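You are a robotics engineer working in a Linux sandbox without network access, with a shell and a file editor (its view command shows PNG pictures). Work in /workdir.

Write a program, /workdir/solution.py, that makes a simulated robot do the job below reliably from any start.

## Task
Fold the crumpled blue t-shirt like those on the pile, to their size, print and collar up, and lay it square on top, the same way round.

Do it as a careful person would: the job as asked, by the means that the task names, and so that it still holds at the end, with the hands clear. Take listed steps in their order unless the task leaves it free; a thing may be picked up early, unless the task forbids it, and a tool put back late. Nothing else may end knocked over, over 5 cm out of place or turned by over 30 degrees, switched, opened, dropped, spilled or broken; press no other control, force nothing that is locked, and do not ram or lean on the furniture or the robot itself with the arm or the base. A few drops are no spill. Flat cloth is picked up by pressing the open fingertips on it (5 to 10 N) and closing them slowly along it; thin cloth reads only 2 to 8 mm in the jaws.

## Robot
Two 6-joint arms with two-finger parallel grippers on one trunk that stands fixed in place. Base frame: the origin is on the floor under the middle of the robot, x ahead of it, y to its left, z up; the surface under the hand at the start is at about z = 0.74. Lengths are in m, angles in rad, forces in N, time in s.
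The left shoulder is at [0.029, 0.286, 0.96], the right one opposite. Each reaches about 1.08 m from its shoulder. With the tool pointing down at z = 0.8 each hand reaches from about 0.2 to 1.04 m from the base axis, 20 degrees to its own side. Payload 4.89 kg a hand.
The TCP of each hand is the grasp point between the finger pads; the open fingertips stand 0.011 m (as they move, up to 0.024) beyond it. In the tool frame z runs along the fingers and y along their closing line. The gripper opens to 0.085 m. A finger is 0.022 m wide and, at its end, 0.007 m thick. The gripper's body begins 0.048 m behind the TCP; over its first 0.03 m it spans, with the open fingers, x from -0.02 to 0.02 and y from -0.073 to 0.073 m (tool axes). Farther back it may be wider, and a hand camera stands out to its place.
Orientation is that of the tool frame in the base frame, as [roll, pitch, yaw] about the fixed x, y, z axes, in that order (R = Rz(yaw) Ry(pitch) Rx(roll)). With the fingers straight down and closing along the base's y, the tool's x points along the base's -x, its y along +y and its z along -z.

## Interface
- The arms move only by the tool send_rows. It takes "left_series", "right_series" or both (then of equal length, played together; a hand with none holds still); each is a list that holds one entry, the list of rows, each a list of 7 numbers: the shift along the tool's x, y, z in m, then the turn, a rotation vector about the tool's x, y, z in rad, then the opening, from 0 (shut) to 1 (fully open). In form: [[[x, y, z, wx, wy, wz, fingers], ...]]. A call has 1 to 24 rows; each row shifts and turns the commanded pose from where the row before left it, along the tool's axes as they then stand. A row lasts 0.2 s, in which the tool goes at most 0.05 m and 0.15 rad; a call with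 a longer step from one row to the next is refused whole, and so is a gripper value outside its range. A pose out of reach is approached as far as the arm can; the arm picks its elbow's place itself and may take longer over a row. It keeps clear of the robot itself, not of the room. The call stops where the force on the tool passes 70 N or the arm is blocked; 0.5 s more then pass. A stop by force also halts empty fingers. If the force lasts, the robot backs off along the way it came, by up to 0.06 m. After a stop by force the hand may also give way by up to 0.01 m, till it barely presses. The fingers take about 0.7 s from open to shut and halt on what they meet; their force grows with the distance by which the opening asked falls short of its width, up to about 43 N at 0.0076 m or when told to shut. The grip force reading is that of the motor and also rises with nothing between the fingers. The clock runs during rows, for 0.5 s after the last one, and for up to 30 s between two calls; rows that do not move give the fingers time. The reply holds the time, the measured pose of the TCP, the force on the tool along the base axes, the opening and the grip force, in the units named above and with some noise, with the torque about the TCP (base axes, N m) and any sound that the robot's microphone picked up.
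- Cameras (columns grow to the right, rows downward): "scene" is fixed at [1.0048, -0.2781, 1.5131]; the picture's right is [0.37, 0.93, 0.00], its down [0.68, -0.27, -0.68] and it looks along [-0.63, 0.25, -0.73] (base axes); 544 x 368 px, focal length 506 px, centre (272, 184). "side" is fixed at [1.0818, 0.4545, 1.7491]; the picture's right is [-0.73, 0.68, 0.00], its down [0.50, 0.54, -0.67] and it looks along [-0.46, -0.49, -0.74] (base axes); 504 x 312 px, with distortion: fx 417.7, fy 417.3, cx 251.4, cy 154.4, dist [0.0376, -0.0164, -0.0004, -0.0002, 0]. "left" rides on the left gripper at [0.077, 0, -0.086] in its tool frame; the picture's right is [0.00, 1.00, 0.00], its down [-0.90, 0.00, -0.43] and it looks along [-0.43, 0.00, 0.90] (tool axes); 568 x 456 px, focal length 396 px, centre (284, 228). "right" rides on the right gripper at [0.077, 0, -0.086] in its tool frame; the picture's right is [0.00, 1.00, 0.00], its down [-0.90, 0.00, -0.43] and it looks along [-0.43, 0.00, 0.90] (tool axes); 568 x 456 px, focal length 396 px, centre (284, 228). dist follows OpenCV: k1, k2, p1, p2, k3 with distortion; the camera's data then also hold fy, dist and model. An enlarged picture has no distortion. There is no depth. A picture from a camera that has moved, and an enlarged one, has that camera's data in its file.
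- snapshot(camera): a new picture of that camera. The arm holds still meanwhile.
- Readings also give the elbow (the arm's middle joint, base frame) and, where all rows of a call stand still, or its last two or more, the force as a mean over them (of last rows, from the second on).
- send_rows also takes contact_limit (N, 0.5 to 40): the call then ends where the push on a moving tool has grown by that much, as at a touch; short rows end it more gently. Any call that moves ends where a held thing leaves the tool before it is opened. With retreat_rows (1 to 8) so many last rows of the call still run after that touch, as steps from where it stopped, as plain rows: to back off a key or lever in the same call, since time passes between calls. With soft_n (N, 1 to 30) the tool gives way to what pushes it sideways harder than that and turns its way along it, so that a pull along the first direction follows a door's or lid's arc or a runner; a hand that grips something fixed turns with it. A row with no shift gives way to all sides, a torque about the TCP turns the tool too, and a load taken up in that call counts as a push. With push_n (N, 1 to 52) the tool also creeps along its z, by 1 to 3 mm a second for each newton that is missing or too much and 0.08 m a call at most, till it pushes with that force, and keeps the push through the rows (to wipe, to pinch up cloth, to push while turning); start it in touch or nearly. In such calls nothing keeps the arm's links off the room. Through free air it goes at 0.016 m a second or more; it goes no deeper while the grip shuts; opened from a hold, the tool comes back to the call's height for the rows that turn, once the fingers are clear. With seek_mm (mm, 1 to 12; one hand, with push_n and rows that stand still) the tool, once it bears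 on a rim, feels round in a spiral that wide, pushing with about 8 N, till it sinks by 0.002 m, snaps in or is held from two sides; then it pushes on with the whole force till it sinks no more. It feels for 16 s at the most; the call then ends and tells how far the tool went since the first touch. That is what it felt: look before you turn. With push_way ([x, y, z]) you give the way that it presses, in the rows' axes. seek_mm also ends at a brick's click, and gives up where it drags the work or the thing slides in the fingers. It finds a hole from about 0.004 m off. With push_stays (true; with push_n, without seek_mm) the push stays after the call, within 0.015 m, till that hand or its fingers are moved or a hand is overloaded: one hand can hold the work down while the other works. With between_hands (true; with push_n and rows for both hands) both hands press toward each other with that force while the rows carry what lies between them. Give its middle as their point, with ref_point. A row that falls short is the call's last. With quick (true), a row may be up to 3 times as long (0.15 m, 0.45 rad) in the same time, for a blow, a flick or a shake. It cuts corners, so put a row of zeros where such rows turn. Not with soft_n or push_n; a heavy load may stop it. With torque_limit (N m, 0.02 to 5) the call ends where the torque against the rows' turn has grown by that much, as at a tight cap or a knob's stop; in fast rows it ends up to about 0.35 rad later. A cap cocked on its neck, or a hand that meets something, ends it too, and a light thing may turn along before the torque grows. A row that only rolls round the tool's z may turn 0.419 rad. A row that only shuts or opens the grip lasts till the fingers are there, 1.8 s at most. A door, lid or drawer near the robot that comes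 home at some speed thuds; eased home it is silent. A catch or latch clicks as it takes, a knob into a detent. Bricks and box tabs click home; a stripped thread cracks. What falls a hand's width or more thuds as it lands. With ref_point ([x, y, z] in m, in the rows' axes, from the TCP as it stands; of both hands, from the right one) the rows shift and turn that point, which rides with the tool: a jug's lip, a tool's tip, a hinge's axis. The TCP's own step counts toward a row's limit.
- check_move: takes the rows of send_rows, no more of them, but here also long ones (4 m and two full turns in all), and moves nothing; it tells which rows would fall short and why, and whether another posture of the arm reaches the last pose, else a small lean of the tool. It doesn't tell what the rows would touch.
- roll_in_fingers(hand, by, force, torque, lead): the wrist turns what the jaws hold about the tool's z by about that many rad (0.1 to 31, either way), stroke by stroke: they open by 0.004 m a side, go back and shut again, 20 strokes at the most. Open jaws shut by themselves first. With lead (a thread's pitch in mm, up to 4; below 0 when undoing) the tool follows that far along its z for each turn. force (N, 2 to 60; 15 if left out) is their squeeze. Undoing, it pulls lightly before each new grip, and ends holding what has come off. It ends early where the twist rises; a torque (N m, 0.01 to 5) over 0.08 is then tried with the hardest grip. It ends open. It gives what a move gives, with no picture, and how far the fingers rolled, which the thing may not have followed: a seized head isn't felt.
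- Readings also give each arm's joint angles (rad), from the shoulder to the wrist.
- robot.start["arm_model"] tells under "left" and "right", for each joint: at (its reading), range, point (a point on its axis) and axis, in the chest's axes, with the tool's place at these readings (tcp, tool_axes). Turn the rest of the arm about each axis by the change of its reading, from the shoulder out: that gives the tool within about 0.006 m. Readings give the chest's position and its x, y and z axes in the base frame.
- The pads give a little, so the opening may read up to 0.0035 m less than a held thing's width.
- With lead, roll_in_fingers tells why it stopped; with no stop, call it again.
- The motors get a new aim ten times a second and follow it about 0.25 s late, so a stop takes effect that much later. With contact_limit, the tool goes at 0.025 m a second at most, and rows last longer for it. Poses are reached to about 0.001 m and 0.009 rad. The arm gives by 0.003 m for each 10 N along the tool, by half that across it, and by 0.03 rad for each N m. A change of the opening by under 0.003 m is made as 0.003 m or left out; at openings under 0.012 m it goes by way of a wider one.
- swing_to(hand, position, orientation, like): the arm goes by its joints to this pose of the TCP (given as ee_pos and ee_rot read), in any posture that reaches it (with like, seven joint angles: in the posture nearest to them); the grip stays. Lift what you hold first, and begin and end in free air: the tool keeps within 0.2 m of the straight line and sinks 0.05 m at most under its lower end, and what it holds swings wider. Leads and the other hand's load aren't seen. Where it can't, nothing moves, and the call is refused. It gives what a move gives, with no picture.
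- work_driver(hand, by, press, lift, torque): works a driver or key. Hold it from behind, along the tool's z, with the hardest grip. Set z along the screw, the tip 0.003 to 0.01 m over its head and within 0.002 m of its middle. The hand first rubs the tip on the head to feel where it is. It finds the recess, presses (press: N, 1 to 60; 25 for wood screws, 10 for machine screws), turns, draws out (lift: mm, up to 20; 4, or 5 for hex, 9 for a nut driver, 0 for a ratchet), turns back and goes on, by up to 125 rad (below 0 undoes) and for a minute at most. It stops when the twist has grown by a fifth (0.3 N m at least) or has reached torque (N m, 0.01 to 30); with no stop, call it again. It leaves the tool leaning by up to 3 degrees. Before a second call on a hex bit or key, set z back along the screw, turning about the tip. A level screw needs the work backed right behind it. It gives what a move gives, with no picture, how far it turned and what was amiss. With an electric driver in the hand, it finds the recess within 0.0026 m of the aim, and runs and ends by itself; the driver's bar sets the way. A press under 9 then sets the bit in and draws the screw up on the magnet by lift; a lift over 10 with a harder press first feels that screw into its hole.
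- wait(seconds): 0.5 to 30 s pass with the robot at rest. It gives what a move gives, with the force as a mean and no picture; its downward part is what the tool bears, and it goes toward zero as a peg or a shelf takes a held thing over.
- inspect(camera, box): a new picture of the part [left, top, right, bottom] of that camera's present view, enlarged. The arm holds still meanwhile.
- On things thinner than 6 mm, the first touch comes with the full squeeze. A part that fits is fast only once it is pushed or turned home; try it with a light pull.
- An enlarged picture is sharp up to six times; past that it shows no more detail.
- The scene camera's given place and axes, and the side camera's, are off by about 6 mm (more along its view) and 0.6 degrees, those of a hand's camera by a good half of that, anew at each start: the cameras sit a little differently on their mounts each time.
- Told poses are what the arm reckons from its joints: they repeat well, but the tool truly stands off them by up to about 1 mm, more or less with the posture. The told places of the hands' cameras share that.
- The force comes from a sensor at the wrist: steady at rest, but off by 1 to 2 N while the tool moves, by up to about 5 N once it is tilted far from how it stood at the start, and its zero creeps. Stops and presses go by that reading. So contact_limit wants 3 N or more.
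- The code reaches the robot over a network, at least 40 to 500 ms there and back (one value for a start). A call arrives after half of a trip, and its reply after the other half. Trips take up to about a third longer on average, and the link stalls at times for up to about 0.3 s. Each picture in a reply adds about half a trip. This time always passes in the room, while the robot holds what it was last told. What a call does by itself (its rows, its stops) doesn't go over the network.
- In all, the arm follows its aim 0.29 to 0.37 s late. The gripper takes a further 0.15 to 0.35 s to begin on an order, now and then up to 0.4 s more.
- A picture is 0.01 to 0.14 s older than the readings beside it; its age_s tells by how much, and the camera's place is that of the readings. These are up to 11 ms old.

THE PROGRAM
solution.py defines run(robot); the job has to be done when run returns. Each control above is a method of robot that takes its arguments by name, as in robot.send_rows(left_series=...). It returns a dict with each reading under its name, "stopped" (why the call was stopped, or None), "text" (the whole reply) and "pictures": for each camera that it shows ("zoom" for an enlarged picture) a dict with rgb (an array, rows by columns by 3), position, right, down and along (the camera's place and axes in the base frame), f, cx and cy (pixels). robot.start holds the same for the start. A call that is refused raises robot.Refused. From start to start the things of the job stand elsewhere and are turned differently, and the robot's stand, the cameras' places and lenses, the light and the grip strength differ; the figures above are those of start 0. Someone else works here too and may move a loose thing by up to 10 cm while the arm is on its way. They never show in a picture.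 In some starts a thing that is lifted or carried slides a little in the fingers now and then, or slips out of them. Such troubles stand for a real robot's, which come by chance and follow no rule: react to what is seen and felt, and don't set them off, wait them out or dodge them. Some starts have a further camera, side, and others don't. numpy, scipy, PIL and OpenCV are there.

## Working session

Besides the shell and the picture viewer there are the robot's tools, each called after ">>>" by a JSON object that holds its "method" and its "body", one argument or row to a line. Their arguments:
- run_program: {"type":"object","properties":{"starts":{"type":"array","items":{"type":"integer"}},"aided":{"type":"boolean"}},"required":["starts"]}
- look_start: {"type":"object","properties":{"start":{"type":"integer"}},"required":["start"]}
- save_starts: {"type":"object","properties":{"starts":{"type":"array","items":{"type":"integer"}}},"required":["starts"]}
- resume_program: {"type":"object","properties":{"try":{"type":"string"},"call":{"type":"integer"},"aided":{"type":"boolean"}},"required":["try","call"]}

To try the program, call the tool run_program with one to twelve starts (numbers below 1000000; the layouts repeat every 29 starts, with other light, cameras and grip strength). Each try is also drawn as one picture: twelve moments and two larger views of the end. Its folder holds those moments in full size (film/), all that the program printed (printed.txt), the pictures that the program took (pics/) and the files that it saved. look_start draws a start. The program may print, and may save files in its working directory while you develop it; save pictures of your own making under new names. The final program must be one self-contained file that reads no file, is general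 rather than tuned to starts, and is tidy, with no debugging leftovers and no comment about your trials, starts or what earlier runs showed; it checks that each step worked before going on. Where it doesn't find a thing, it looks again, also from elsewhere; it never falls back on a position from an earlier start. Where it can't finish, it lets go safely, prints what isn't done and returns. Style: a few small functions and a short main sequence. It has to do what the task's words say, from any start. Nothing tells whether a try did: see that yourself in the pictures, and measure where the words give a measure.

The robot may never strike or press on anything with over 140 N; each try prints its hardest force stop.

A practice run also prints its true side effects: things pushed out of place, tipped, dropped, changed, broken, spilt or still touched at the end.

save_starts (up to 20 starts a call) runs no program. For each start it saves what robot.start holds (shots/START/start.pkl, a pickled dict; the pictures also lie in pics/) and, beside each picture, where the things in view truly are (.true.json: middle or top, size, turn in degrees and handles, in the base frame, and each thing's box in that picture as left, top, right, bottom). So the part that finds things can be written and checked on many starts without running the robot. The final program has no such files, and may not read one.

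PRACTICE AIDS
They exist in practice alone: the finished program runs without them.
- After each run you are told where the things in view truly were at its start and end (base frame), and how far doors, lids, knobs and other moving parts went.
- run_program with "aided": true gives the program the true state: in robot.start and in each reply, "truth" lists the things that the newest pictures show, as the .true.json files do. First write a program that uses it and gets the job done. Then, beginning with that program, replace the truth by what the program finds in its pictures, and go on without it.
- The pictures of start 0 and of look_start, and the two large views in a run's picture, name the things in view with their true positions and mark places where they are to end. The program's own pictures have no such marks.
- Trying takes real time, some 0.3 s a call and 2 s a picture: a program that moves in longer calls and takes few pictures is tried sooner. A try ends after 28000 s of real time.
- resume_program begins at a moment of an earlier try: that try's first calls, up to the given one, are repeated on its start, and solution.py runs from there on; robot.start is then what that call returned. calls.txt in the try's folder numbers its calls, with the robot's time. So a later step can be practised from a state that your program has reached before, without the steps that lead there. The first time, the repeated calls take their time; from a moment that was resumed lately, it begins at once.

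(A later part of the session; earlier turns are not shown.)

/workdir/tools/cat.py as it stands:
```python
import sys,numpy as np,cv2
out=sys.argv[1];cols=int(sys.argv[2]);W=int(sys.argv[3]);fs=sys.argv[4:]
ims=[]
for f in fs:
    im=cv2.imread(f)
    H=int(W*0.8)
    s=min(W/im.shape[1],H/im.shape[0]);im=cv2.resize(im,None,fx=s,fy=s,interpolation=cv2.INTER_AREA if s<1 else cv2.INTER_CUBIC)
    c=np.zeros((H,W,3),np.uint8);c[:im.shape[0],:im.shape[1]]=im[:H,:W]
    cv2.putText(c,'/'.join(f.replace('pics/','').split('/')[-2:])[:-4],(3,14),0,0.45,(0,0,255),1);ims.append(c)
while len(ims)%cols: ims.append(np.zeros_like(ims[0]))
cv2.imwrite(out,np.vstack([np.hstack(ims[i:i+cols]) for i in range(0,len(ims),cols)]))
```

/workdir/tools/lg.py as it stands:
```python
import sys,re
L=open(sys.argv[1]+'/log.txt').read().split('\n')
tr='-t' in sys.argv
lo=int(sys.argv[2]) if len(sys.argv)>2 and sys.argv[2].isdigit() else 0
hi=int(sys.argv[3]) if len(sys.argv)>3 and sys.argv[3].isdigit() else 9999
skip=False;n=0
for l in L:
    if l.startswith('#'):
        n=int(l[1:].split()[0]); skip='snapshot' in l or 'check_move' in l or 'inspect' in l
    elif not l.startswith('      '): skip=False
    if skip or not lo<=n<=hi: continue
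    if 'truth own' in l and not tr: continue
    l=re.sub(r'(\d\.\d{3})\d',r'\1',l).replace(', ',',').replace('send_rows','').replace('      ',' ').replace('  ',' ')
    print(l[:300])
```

View /workdir/view/a.png

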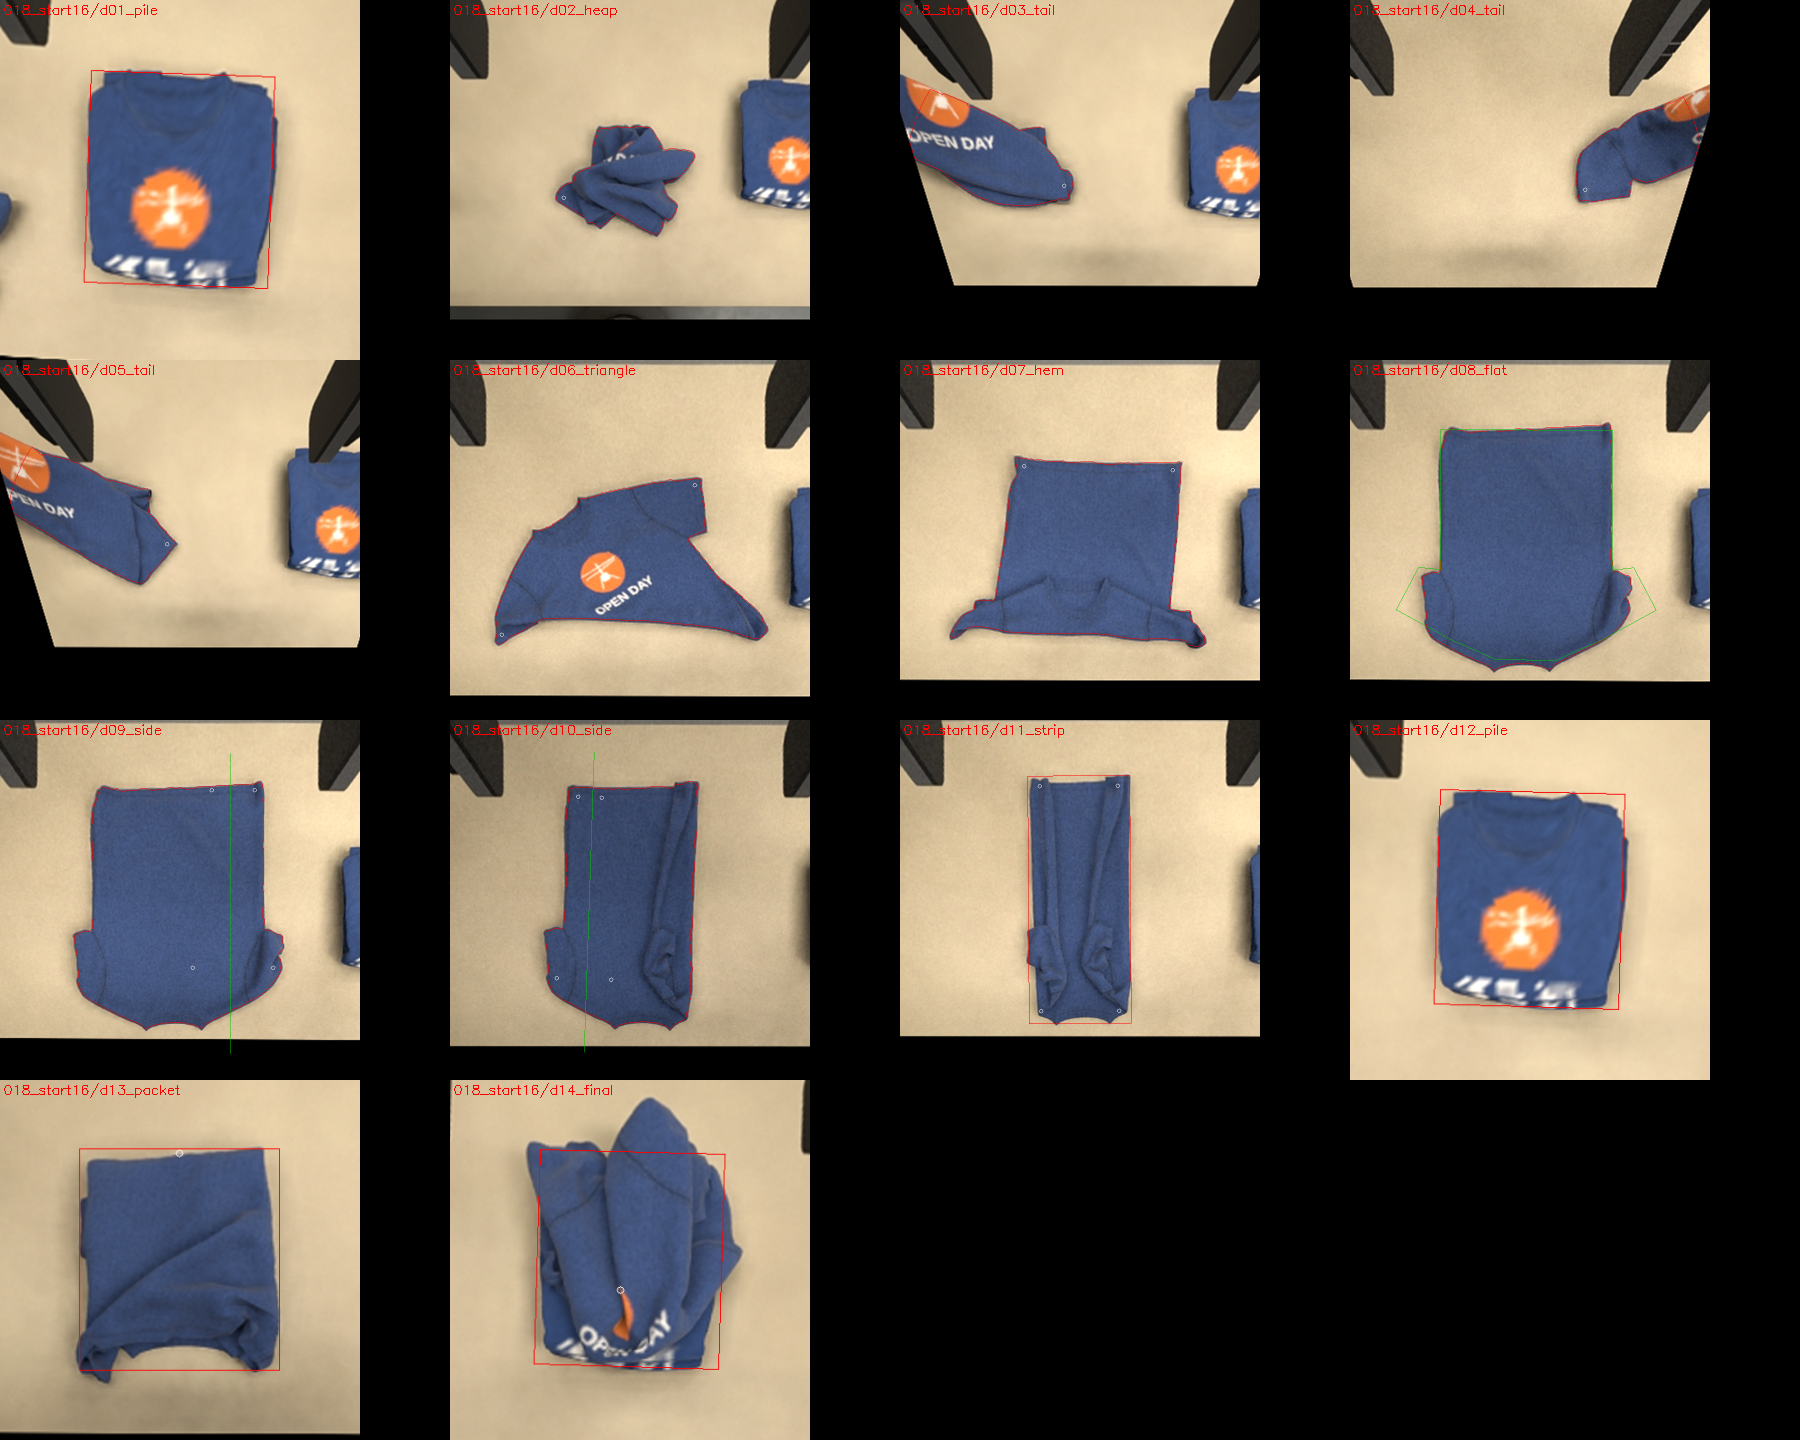

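View /workdir/start0/pics/000_scene.png

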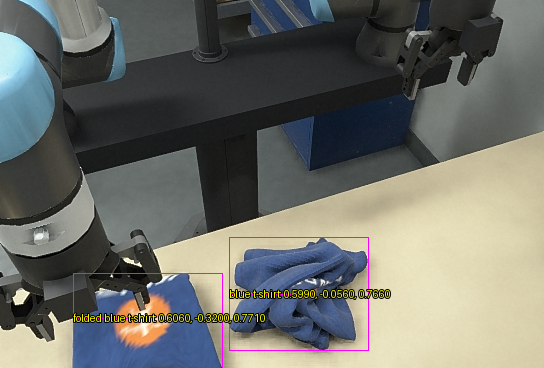

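```bash
cd /workdir && for d in runs/01[0-47]_start16; do echo $d; ls $d | tr '\n' ' '; ls $d/pics | grep png | tr '\n' ' '; echo; done; python tools/lg.py runs/018_start16 78 101 | cut -c1-220
```

```text
runs/010_start16
calls.txt film film.png log.txt pics printed.txt solution.py 066_side.png 071_left.png 072_right.png 075_left.png 076_right.png 080_left.png 087_left.png 088_right.png 093_left.png 
runs/011_start16
calls.txt film film.png log.txt pics printed.txt solution.py 095_left.png 100_left.png 101_right.png 104_left.png 105_right.png 110_left.png 114_left.png 115_right.png 118_scene.png 119_side.png 121_scene.png 122_side.png 124_scene.png 125_side.png 129_right.png 130_scene.png 131_side.png 
runs/012_start16
calls.txt film film.png log.txt pics printed.txt solution.py 111_left.png 117_right.png 119_scene.png 120_side.png 122_scene.png 123_side.png 125_scene.png 126_side.png 130_right.png 131_scene.png 132_side.png 
runs/013_start16
calls.txt film film.png log.txt pics printed.txt solution.py 112_left.png 115_right.png 117_right.png 120_right.png 122_scene.png 123_side.png 125_scene.png 126_side.png 128_scene.png 129_side.png 131_right.png 134_right.png 135_scene.png 136_side.png 
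runs/014_start16
calls.txt film film.png log.txt pics printed.txt solution.py 112_left.png 115_right.png 117_right.png 120_right.png 123_right.png 124_scene.png 126_right.png 127_scene.png 129_right.png 130_scene.png 132_right.png 133_scene.png 135_right.png 136_scene.png 140_right.png 141_scene.png 142_side.png 
runs/017_start16
calls.txt film film.png log.txt pics printed.txt solution.py 000_left.png 000_right.png 000_scene.png 000_side.png 
#78 t=158.7 real=3/689 [16]  L [0.408,0.068,1.294] F[0.9,-0.9,-0.8] gap 0.085 0.1 | R [0.451,-0.310,1.075] F[-0.2,-0.2,-0.2] gap 0.039 0.1
>> flat 0.341 0.482 0.339 -0.435
>> misfit 0.0 0.0 False
#80 t=162.5 real=5/695 [14]  L [0.422,-0.115,0.773] F[0.9,-0.8,0.6] gap 0.035 0.5 | R [0.776,-0.075,0.771] F[-0.6,-0.4,0.1] gap 0.036 0.0
#81 t=165.9 real=18/713 [4] {'push_n': 7} L [0.422,-0.115,0.769] F[0.5,-0.4,6.3] gap 0.004 25.6 | R [0.777,-0.074,0.766] F[-0.8,1.2,6.9] gap 0.002 25.4
#82 t=168.4 real=18/731 [8]  L [0.421,0.049,0.777] F[1.3,-1.4,2.4] gap 0.004 26.0 | R [0.775,0.01,0.775] F[-1.0,0.5,0.9] gap 0.002 26.1
#83 t=169.8 real=7/739 [1]  L [0.421,0.049,0.777] F[0.7,-1.0,0.1] gap 0.030 0.0 | R [0.775,0.01,0.775] F[-0.6,0.3,0.4] gap 0.029 0.2
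#84 t=173.3 real=6/745 [14]  L [0.395,0.076,1.293] F[0.6,-0.4,-0.2] gap 0.084 0.1 | R [0.450,-0.302,1.074] F[0.0,0.1,-0.3] gap 0.029 0.1
>> edge [0.0,-0.091] -1.852
#86 t=177.5 real=4/750 [16]  L [0.769,0.215,0.774] F[0.6,-0.5,-0.8] gap 0.034 0.2 | R [0.404,0.257,0.770] F[-0.6,0.1,1.3] gap 0.035 0.0
#87 t=183.8 real=36/785 [4] {'push_n': 7} L [0.769,0.214,0.766] F[1.4,-0.8,7.4] gap 0.004 25.6 | R [0.405,0.257,0.769] F[0.2,0.8,6.7] gap 0.006 5.4
#88 t=186.0 real=11/797 [8]  L [0.765,0.169,0.776] F[0.0,-0.7,0.7] gap 0.004 25.8 | R [0.401,0.149,0.778] F[-0.4,0.3,1.4] gap 0.005 5.1
#89 t=187.5 real=7/803 [1]  L [0.765,0.169,0.776] F[1.0,-0.6,0.0] gap 0.030 0.0 | R [0.401,0.149,0.777] F[-0.5,-0.1,0.4] gap 0.030 0.1
#90 t=191.3 real=8/812 [16]  L [0.407,0.071,1.295] F[1.1,-0.9,-0.8] gap 0.085 0.0 | R [0.447,-0.310,1.073] F[-0.4,0.7,0.1] gap 0.030 0.0
>> strip 0.495 0.204 0.89
#92 t=195.7 real=5/818 [16]  L [0.780,0.168,0.772] F[0.7,-0.6,0.5] gap 0.030 0.2 | R [0.782,0.013,0.771] F[-0.4,0.8,1.0] gap 0.030 0.0
#93 t=199.2 real=21/839 [4] {'push_n': 7} L [0.780,0.167,0.769] F[-1.1,-1.3,7.8] gap 0.004 26.1 | R [0.782,0.013,0.769] F[-1.5,1.9,6.6] gap 0.003 26.1
#94 t=204.8 real=41/880 [24]  L [0.330,0.168,0.784] F[0.9,0.1,1.6] gap 0.004 25.2 | R [0.331,0.010,0.783] F[0.1,-0.1,0.4] gap 0.003 26.2
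#95 t=206.3 real=8/888 [1]  L [0.330,0.168,0.784] F[0.6,0.1,0.5] gap 0.030 0.0 | R [0.331,0.010,0.783] F[-0.1,-0.1,0.2] gap 0.030 0.1
#96 t=209.4 real=9/898 [12]  L [0.451,0.301,1.073] F[0.6,-0.3,0.1] gap 0.030 0.2 | R [0.422,-0.275,1.145] F[-1.2,0.9,-0.5] gap 0.085 0.0
#98 t=210.8 real=1/900 [3]  L [0.450,0.3,1.073] F[0.9,-0.1,-0.1] gap 0.030 0.0 | R [0.418,-0.396,1.143] F[-0.2,0.6,0.3] gap 0.085 0.1
>> pile [0.522,-0.34] -1.59 0.238 0.205 0.776 [-0.035,0.009]
#100 t=215.2 real=2/904 [12]  L [0.45,0.469,1.074] F[0.9,-1.1,-0.4] gap 0.030 0.1 | R [0.331,0.088,1.142] F[-0.4,0.3,0.1] gap 0.085 0.2
>> packet 0.246 0.222 0.836
```

View /workdir/runs/017_start16/film.png

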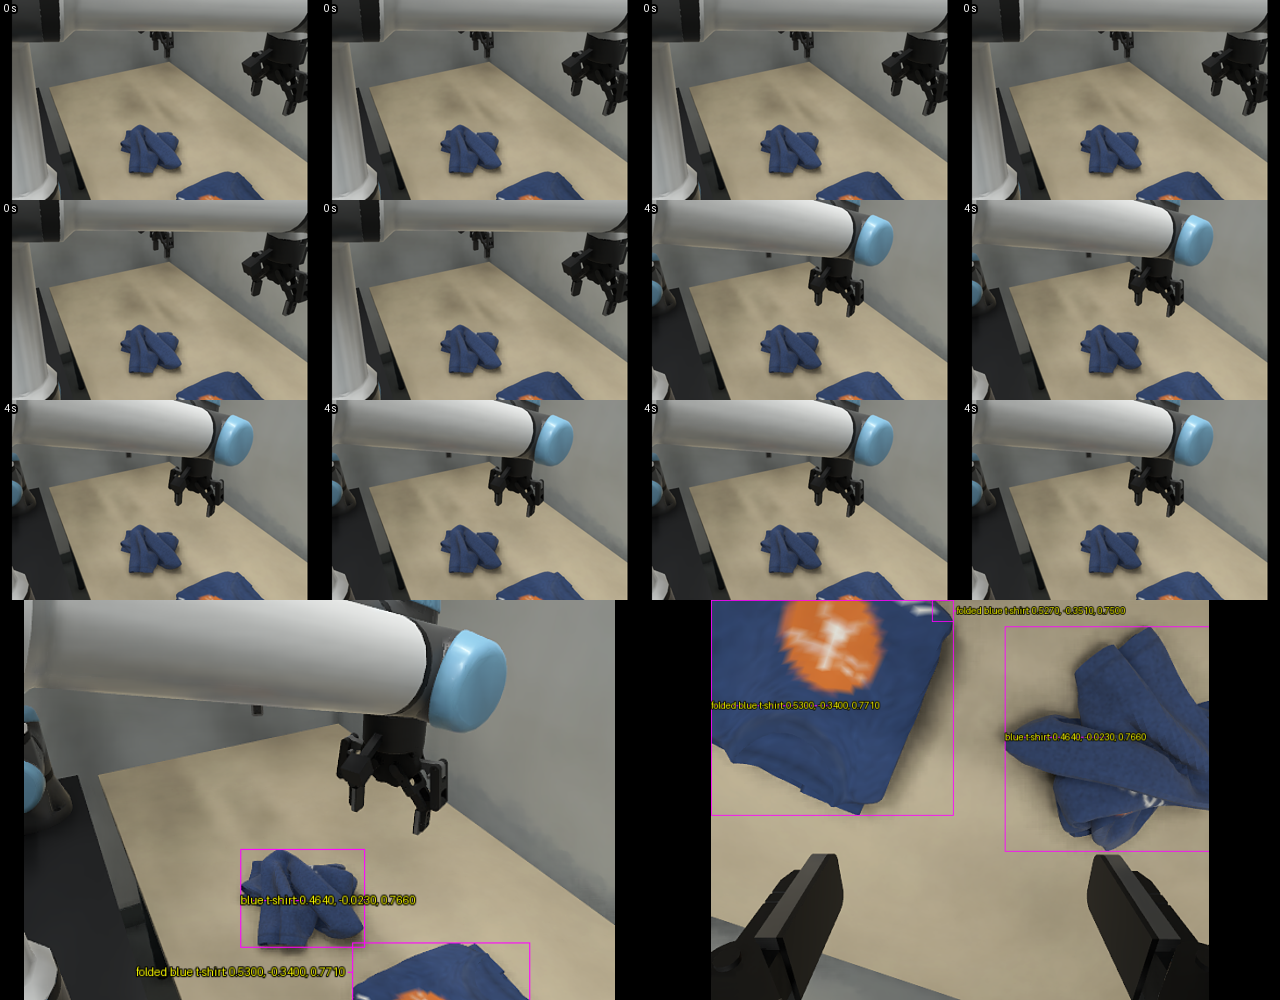

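```bash
cd /workdir && python tools/cat.py view/a.png 4 480 runs/011_start16/pics/{095_left,110_left,114_left,119_side,122_side,125_side,129_right}.png runs/012_start16/pics/{111_left,117_right,120_side,123_side,126_side,130_right}.png runs/013_start16/pics/134_right.png runs/014_start16/pics/{115_right,140_right}.png
```

```text
(no output)
```

View /workdir/view/a.png

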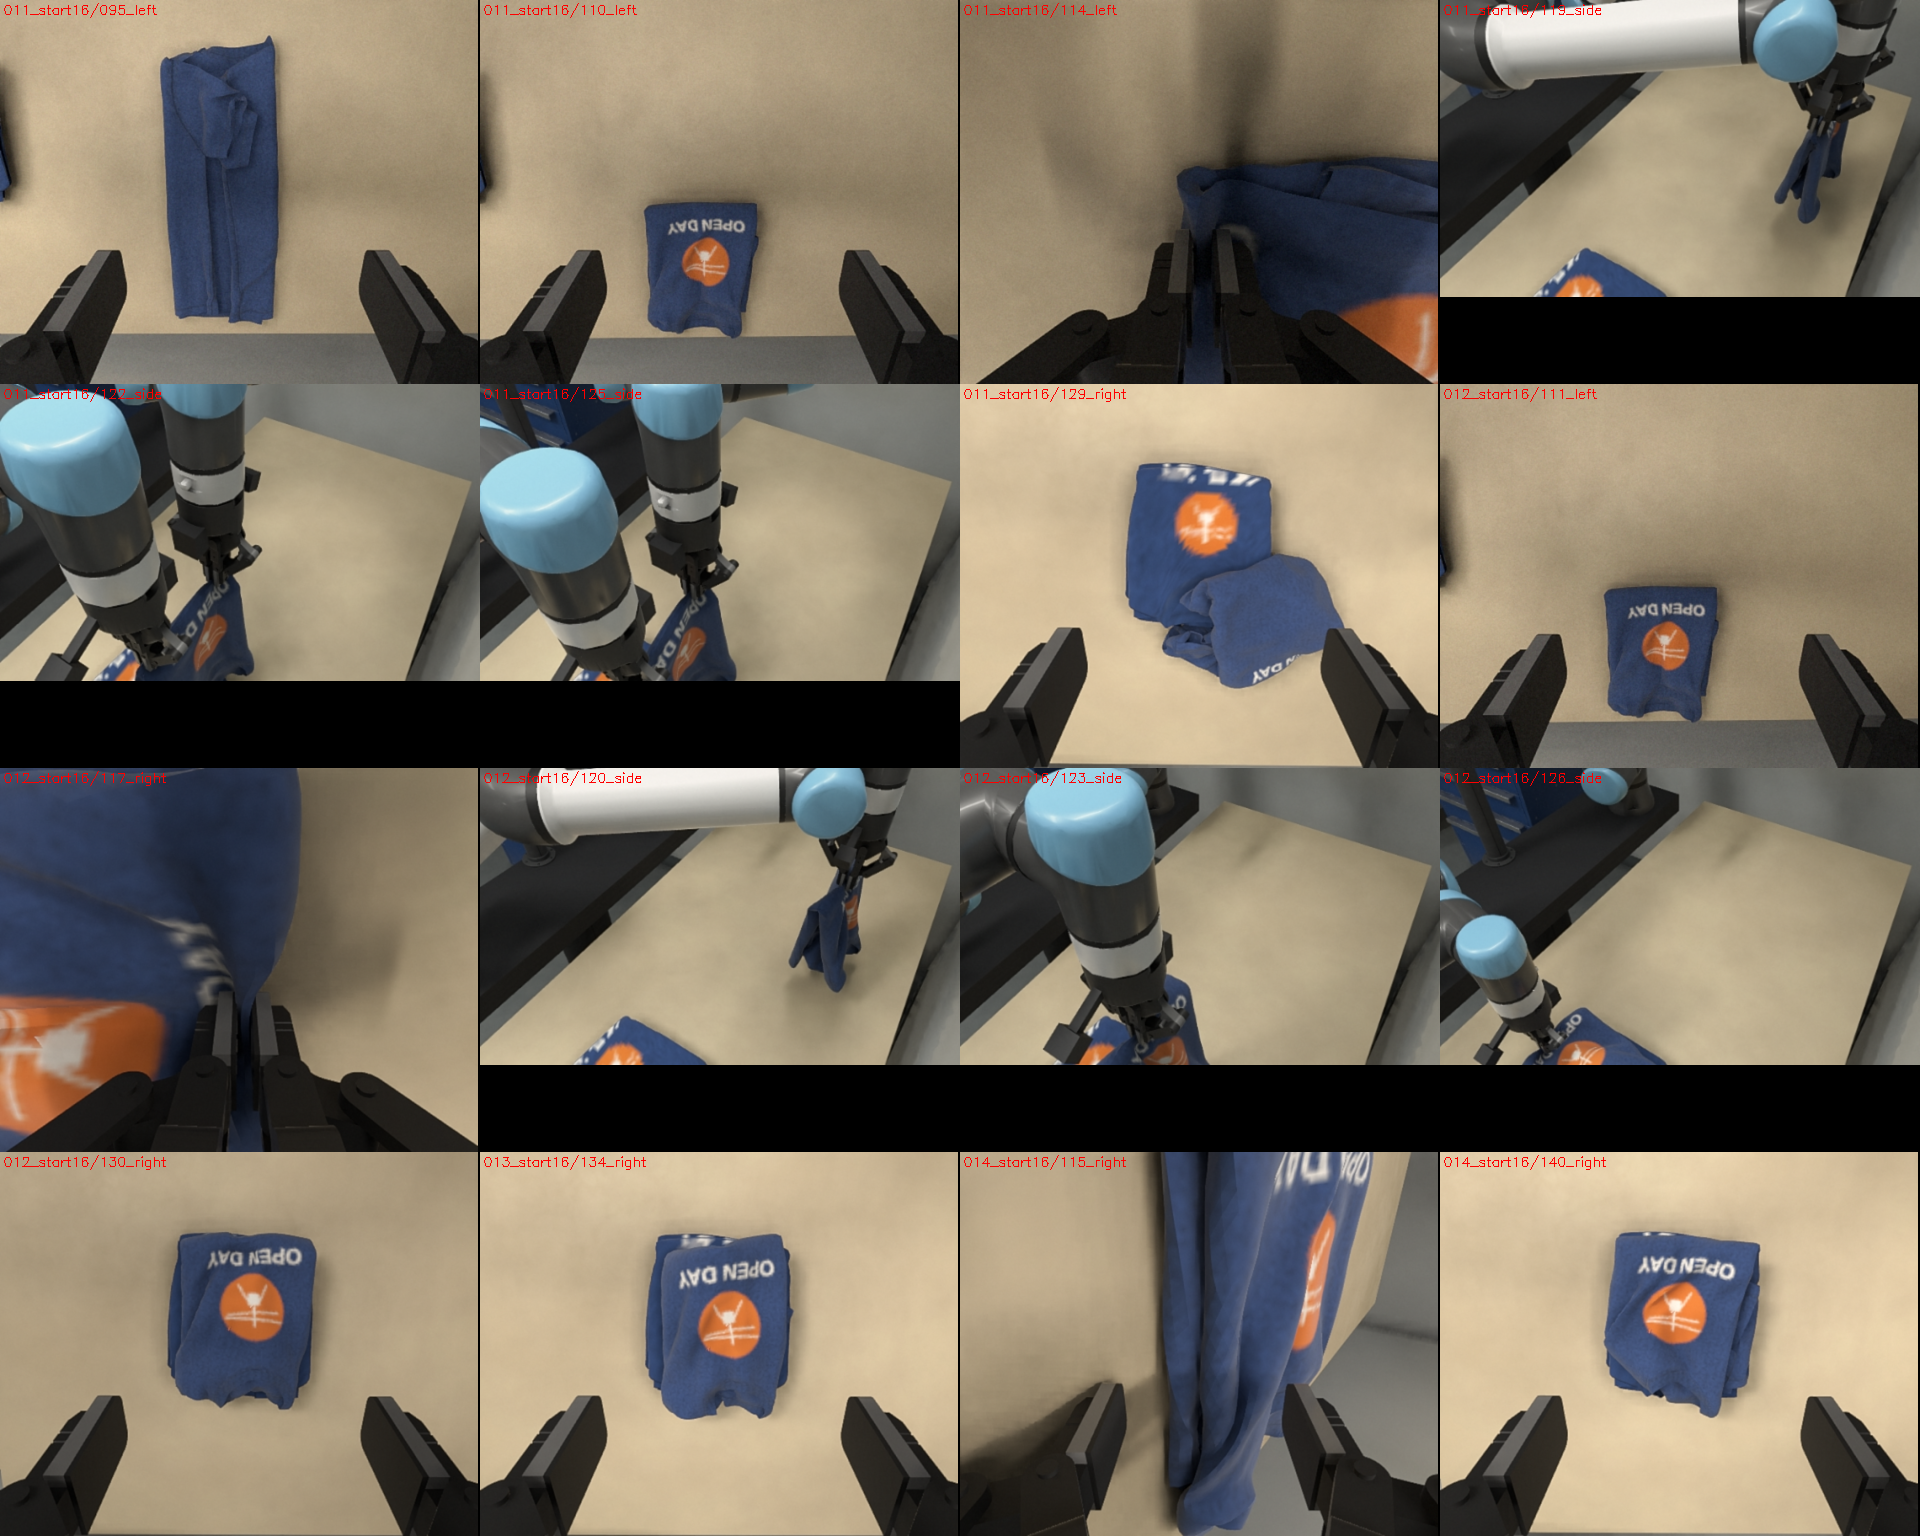

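```bash
cd /workdir && awk '/^def run/,0' runs/010_start16/solution.py; awk '/^def run/,0' runs/011_start16/solution.py; grep -n "^def " runs/011_start16/solution.py; python tools/lg.py runs/010_start16 0 100 -t| cut -c1-200
```

```text
def run(robot):
    robot=Spy(robot)
    b=Bot(robot)
    c=0.112; w=0.098
    b.go({'left':([0.7,0.4,1.0],down()),'right':([0.45,0.1,0.95],down())})
    H=(0.838,0.265); S=(0.48,0.305)
    pinch2(b,{'left':(H,down()),'right':(S,down())})
    b.snap('left');b.snap('right')
    mir=lambda p,y:(p[0],2*y-p[1])
    arc(b,{'left':(H,mir(H,c+w)),'right':(S,mir(S,c+w))},0.012)
    b.snap('left');b.snap('right')
    let_go(b); view(b)
    H=(0.838,-0.048); S=(0.495,-0.118)
    b.go({'left':([0.75,0.1,0.95],down(0,(0.2,0))),'right':([0.45,-0.2,0.95],down())})
    pinch2(b,{'left':(H,down(0,(0.2,0))),'right':(S,down())})
    arc(b,{'left':(H,mir(H,c-w)),'right':(S,mir(S,c-w))},0.015)
    b.snap('left');b.snap('right')
    let_go(b); view(b)
def run(robot):
    robot=Spy(robot)
    b=Bot(robot)
    RL,RR=down(-np.pi/2),down(np.pi/2)
    b.go({'left':([0.45,0.2,0.95],RL),'right':([0.45,0.0,0.95],RR)})
    A=(0.417,0.183); B=(0.44,0.03)
    pinch2(b,{'left':(A,RL),'right':(B,RR)},top=0.012)
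    b.snap('left');b.snap('right')
    arc(b,{'left':(A,(0.862,0.183)),'right':(B,(0.845,0.03))},0.015,k=0.8)
    b.snap('left');b.snap('right')
    let_go(b); view(b)
    b.go({'left':([0.62,0.2,0.95],RL),'right':([0.62,0.0,0.95],RR)})
    A=(0.648,0.17); B=(0.648,0.04)
    pinch2(b,{'left':(A,RL),'right':(B,RR)},gap=0.055,top=0.02,push=10)
    b.snap('left');b.snap('right')
    two=lambda x,y,z,g=None:{'left':([x,y+0.068,z],None,g),'right':([x,y-0.068,z],None,g)}
    b.go(two(0.70,0.105,0.88),two(0.75,0.105,1.06),speed=0.15)
    cams(b)
    b.go(two(0.62,-0.1,1.08),two(0.6,-0.34,1.08),{'left':(),'rows':2})
    cams(b)
    b.go(two(0.62,-0.34,1.02),two(0.56,-0.34,0.97),two(0.46,-0.34,0.88),two(0.425,-0.34,0.82),speed=0.12)
    cams(b)
    let_go(b,0.04)
    b.go({'left':([0.5,0.1,1.1],down(),1),'right':([0.52,-0.34,1.15],down(0,(-0.25,0)),1)})
    b.snap('right');cams(b)
4:def down(yaw=0.0, lean=(0,0)):
7:def unit(v): v=np.asarray(v,float); return v/np.linalg.norm(v)
8:def at(xy,z): return np.array([xy[0],xy[1],z])
40:def project(p,P):
43:def unproject(p,uv,z=TZ):
47:def blue(rgb):
50:def yaw_for(d):
54:def pinch(b,picks,gap=0.045,top=0.008,push=7,rows=2,hover=0.08):
84:def cams(b):
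86:def pinch2(b,picks,gap=0.04,top=0.008,push=7):
90:def arc(b,moves,zend,n=8,k=0.85):
99:def let_go(b,gap=0.03):
102:def view(b):
105:def run(robot):
 truth own [[0.841,0.276,0.742],[0.851,-0.058,0.746],[0.478,-0.135,0.748],[0.516,0.255,0.741]] neck [0.4,0.129,0.742] open 0.9 top 0.767 {}
#1 t=93.7 real=2/2 [12]  L [0.699,0.399,0.998] F[0.7,-0.3,-0.4] gap 0.085 0.1 | R [0.449,0.099,0.948] F[0.2,0.0,0.3] gap 0.085 0.0
 truth own [[0.841,0.276,0.742],[0.851,-0.058,0.746],[0.478,-0.135,0.748],[0.516,0.255,0.741]] neck [0.4,0.129,0.742] open 0.9 top 0.767 {}
#2 t=96.0 real=3/4 [8]  L [0.837,0.264,0.773] F[0.0,-1.3,-0.5] gap 0.040 0.0 | R [0.480,0.305,0.773] F[-0.5,0.0,0.4] gap 0.040 0.1
 truth own [[0.855,0.274,0.742],[0.851,-0.058,0.746],[0.478,-0.135,0.748],[0.516,0.255,0.741]] neck [0.4,0.129,0.742] open 0.9 top 0.763 {}
#3 t=98.5 real=10/14 [4] {'push_n': 7} L [0.838,0.264,0.766] F[1.0,-1.2,6.6] gap 0.002 25.8 | R [0.480,0.305,0.767] F[-1.4,-1.7,8.1] gap 0.003 26.0
 truth own [[0.86,0.272,0.748],[0.856,-0.046,0.747],[0.482,-0.124,0.748],[0.514,0.27,0.741]] neck [0.403,0.142,0.743] open 0.9 top 0.767 {}
#6 t=102.5 real=17/33 [16]  L [0.837,0.155,0.771] F[0.5,-0.4,0.0] gap 0.002 25.7 | R [0.480,0.114,0.772] F[0.3,-0.1,1.8] gap 0.003 25.8
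 truth own [[0.856,0.165,0.753],[0.856,-0.046,0.747],[0.482,-0.124,0.748],[0.508,0.151,0.749]] neck [0.401,0.138,0.742] open 0.68 top 0.773 {}
#9 t=103.9 real=6/41 [1]  L [0.837,0.155,0.771] F[0.7,-0.5,-0.5] gap 0.029 0.1 | R [0.480,0.115,0.772] F[-0.8,-0.2,1.2] gap 0.030 0.0
 truth own [[0.857,0.175,0.756],[0.855,-0.048,0.747],[0.478,-0.116,0.748],[0.509,0.16,0.749]] neck [0.401,0.149,0.742] open 0.68 top 0.772 {}
#10 t=105.2 real=5/46 [3]  L [0.838,0.155,0.872] F[0.6,0.0,0.1] gap 0.029 0.1 | R [0.480,0.114,0.871] F[-0.3,-0.1,0.6] gap 0.030 0.1
 truth own [[0.862,0.165,0.76],[0.855,-0.048,0.747],[0.478,-0.116,0.748],[0.509,0.16,0.749]] neck [0.401,0.149,0.742] open 0.68 top 0.771 {}
#11 t=107.8 real=2/48 [10]  L [0.579,0.139,1.199] F[0.6,-1.4,-1.8] gap 0.085 0.1 | R [0.448,-0.300,1.049] F[-0.8,0.0,-0.3] gap 0.030 0.0
 truth own [[0.862,0.165,0.76],[0.855,-0.048,0.747],[0.478,-0.116,0.748],[0.509,0.16,0.749]] neck [0.401,0.149,0.742] open 0.68 top 0.771 {}
#13 t=110.1 real=1/50 [7]  L [0.748,0.098,0.948] F[1.1,0.3,-0.3] gap 0.085 0.0 | R [0.450,-0.200,0.949] F[-0.3,-0.5,0.3] gap 0.030 0.1
 truth own [[0.862,0.165,0.76],[0.855,-0.048,0.747],[0.478,-0.116,0.748],[0.509,0.16,0.749]] neck [0.401,0.149,0.742] open 0.68 top 0.771 {}
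#14 t=112.2 real=3/52 [7]  L [0.838,-0.047,0.771] F[0.9,-0.3,-0.1] gap 0.040 0.1 | R [0.495,-0.118,0.772] F[-0.6,-0.7,0.5] gap 0.040 0.1
 truth own [[0.862,0.165,0.76],[0.858,-0.05,0.748],[0.478,-0.116,0.748],[0.509,0.16,0.749]] neck [0.401,0.149,0.742] open 0.68 top 0.771 {}
#15 t=114.7 real=12/65 [4] {'push_n': 7} L [0.840,-0.047,0.767] F[-0.1,0.9,7.9] gap 0.002 25.7 | R [0.495,-0.117,0.766] F[-0.8,0.8,7.1] gap 0.002 25.9
 truth own [[0.872,0.135,0.755],[0.859,-0.047,0.751],[0.48,-0.118,0.742],[0.514,0.148,0.749]] neck [0.405,0.136,0.742] open 0.69 top 0.768 {}
#16 t=118.5 real=21/85 [16]  L [0.837,0.076,0.774] F[0.8,-1.1,1.3] gap 0.002 25.8 | R [0.493,0.145,0.776] F[-0.4,-0.5,1.0] gap 0.001 26.1
 truth own [[0.872,0.136,0.755],[0.856,0.077,0.758],[0.478,0.145,0.751],[0.514,0.148,0.747]] neck [0.405,0.136,0.742] open 0.47 top 0.769 {}
#19 t=120.1 real=7/95 [1]  L [0.837,0.076,0.774] F[0.7,-0.9,0.4] gap 0.030 0.0 | R [0.493,0.145,0.776] F[-0.4,-0.3,0.6] gap 0.030 0.0
 truth own [[0.872,0.135,0.755],[0.855,0.078,0.766],[0.484,0.137,0.75],[0.514,0.143,0.749]] neck [0.405,0.133,0.742] open 0.48 top 0.771 {}
#20 t=121.4 real=5/99 [3]  L [0.837,0.076,0.874] F[1.6,-0.3,-0.1] gap 0.030 0.0 | R [0.493,0.144,0.876] F[-0.5,0.2,-0.2] gap 0.030 0.0
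 truth own [[0.872,0.135,0.755],[0.858,0.086,0.762],[0.484,0.139,0.758],[0.514,0.144,0.749]] neck [0.405,0.133,0.742] open 0.48 top 0.772 {}
#21 t=124.1 real=2/101 [10]  L [0.579,0.140,1.199] F[0.0,-0.4,-0.4] gap 0.085 0.1 | R [0.452,-0.3,1.048] F[-0.8,0.0,-0.2] gap 0.030 0.1
 truth own [[0.872,0.135,0.755],[0.858,0.086,0.762],[0.484,0.139,0.758],[0.514,0.144,0.749]] neck [0.405,0.133,0.742] open 0.48 top 0.772 {}
```

```bash
cd /workdir && python tools/cat.py view/a.png 3 600 runs/010_start16/pics/{071_left,072_right,075_left,076_right,080_left,093_left}.png runs/011_start16/pics/{100_left,104_left,110_left}.png; cat tools/kin.py
```

```text
import numpy as np,pickle
from scipy.spatial.transform import Rotation as Rot
from scipy.optimize import least_squares
D=pickle.load(open('/workdir/shots/0/start.pkl','rb'))
M=D['arm_model'];CH=np.array([0,0,0.96])
def fk(h,q,pts=False):
    m=M[h];R=np.eye(3);t=np.zeros(3);P=[]
    for i in range(7):
        a=np.array(m['axis'][i]);p=np.array(m['point'][i])
        P.append(R@p+t+CH)
        if not a.any(): continue
        Ri=Rot.from_rotvec(a*(q[i]-m['at'][i])).as_matrix()
        t=t+R@(p-Ri@p);R=R@Ri
    out=R@np.array(m['tcp'])+t+CH,R@np.array(m['tool_axes']).T
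    return (*out,np.array(P)) if pts else out
def ik(h,p,R,q0=None):
    m=M[h];q0=np.array(m['at'] if q0 is None else q0);idx=[0,1,3,4,5,6];rg=np.array(m['range'])[idx]
    def full(x): q=q0.copy();q[idx]=x;return q
    def f(x):
        pp,RR=fk(h,full(x));return np.r_[pp-p,0.3*Rot.from_matrix(RR.T@R).as_rotvec()]
    r=least_squares(f,np.clip(q0[idx],rg[:,0]+1e-3,rg[:,1]-1e-3),bounds=(rg[:,0],rg[:,1]),max_nfev=60)
    return full(r.x),np.linalg.norm(r.fun)
if __name__=='__main__':
    import sys;sys.path.insert(0,'/workdir/tools')
    from lib0 import down
    for z,tilt in [(0.75,0),(0.75,-0.5),(1.1,0),(1.3,0),(1.4,0),(1.4,-0.6),(1.55,-1.0),(1.55,-1.57)]:
        out=[]
        for x in np.arange(0.3,1.25,0.05):
            q,e=ik('left',np.array([x,0.42,z]),down(0,tilt).as_matrix())
            if e<1e-3: out.append(round(x,2))
        print(z,tilt,out[0] if out else None,out[-1] if out else None)
```

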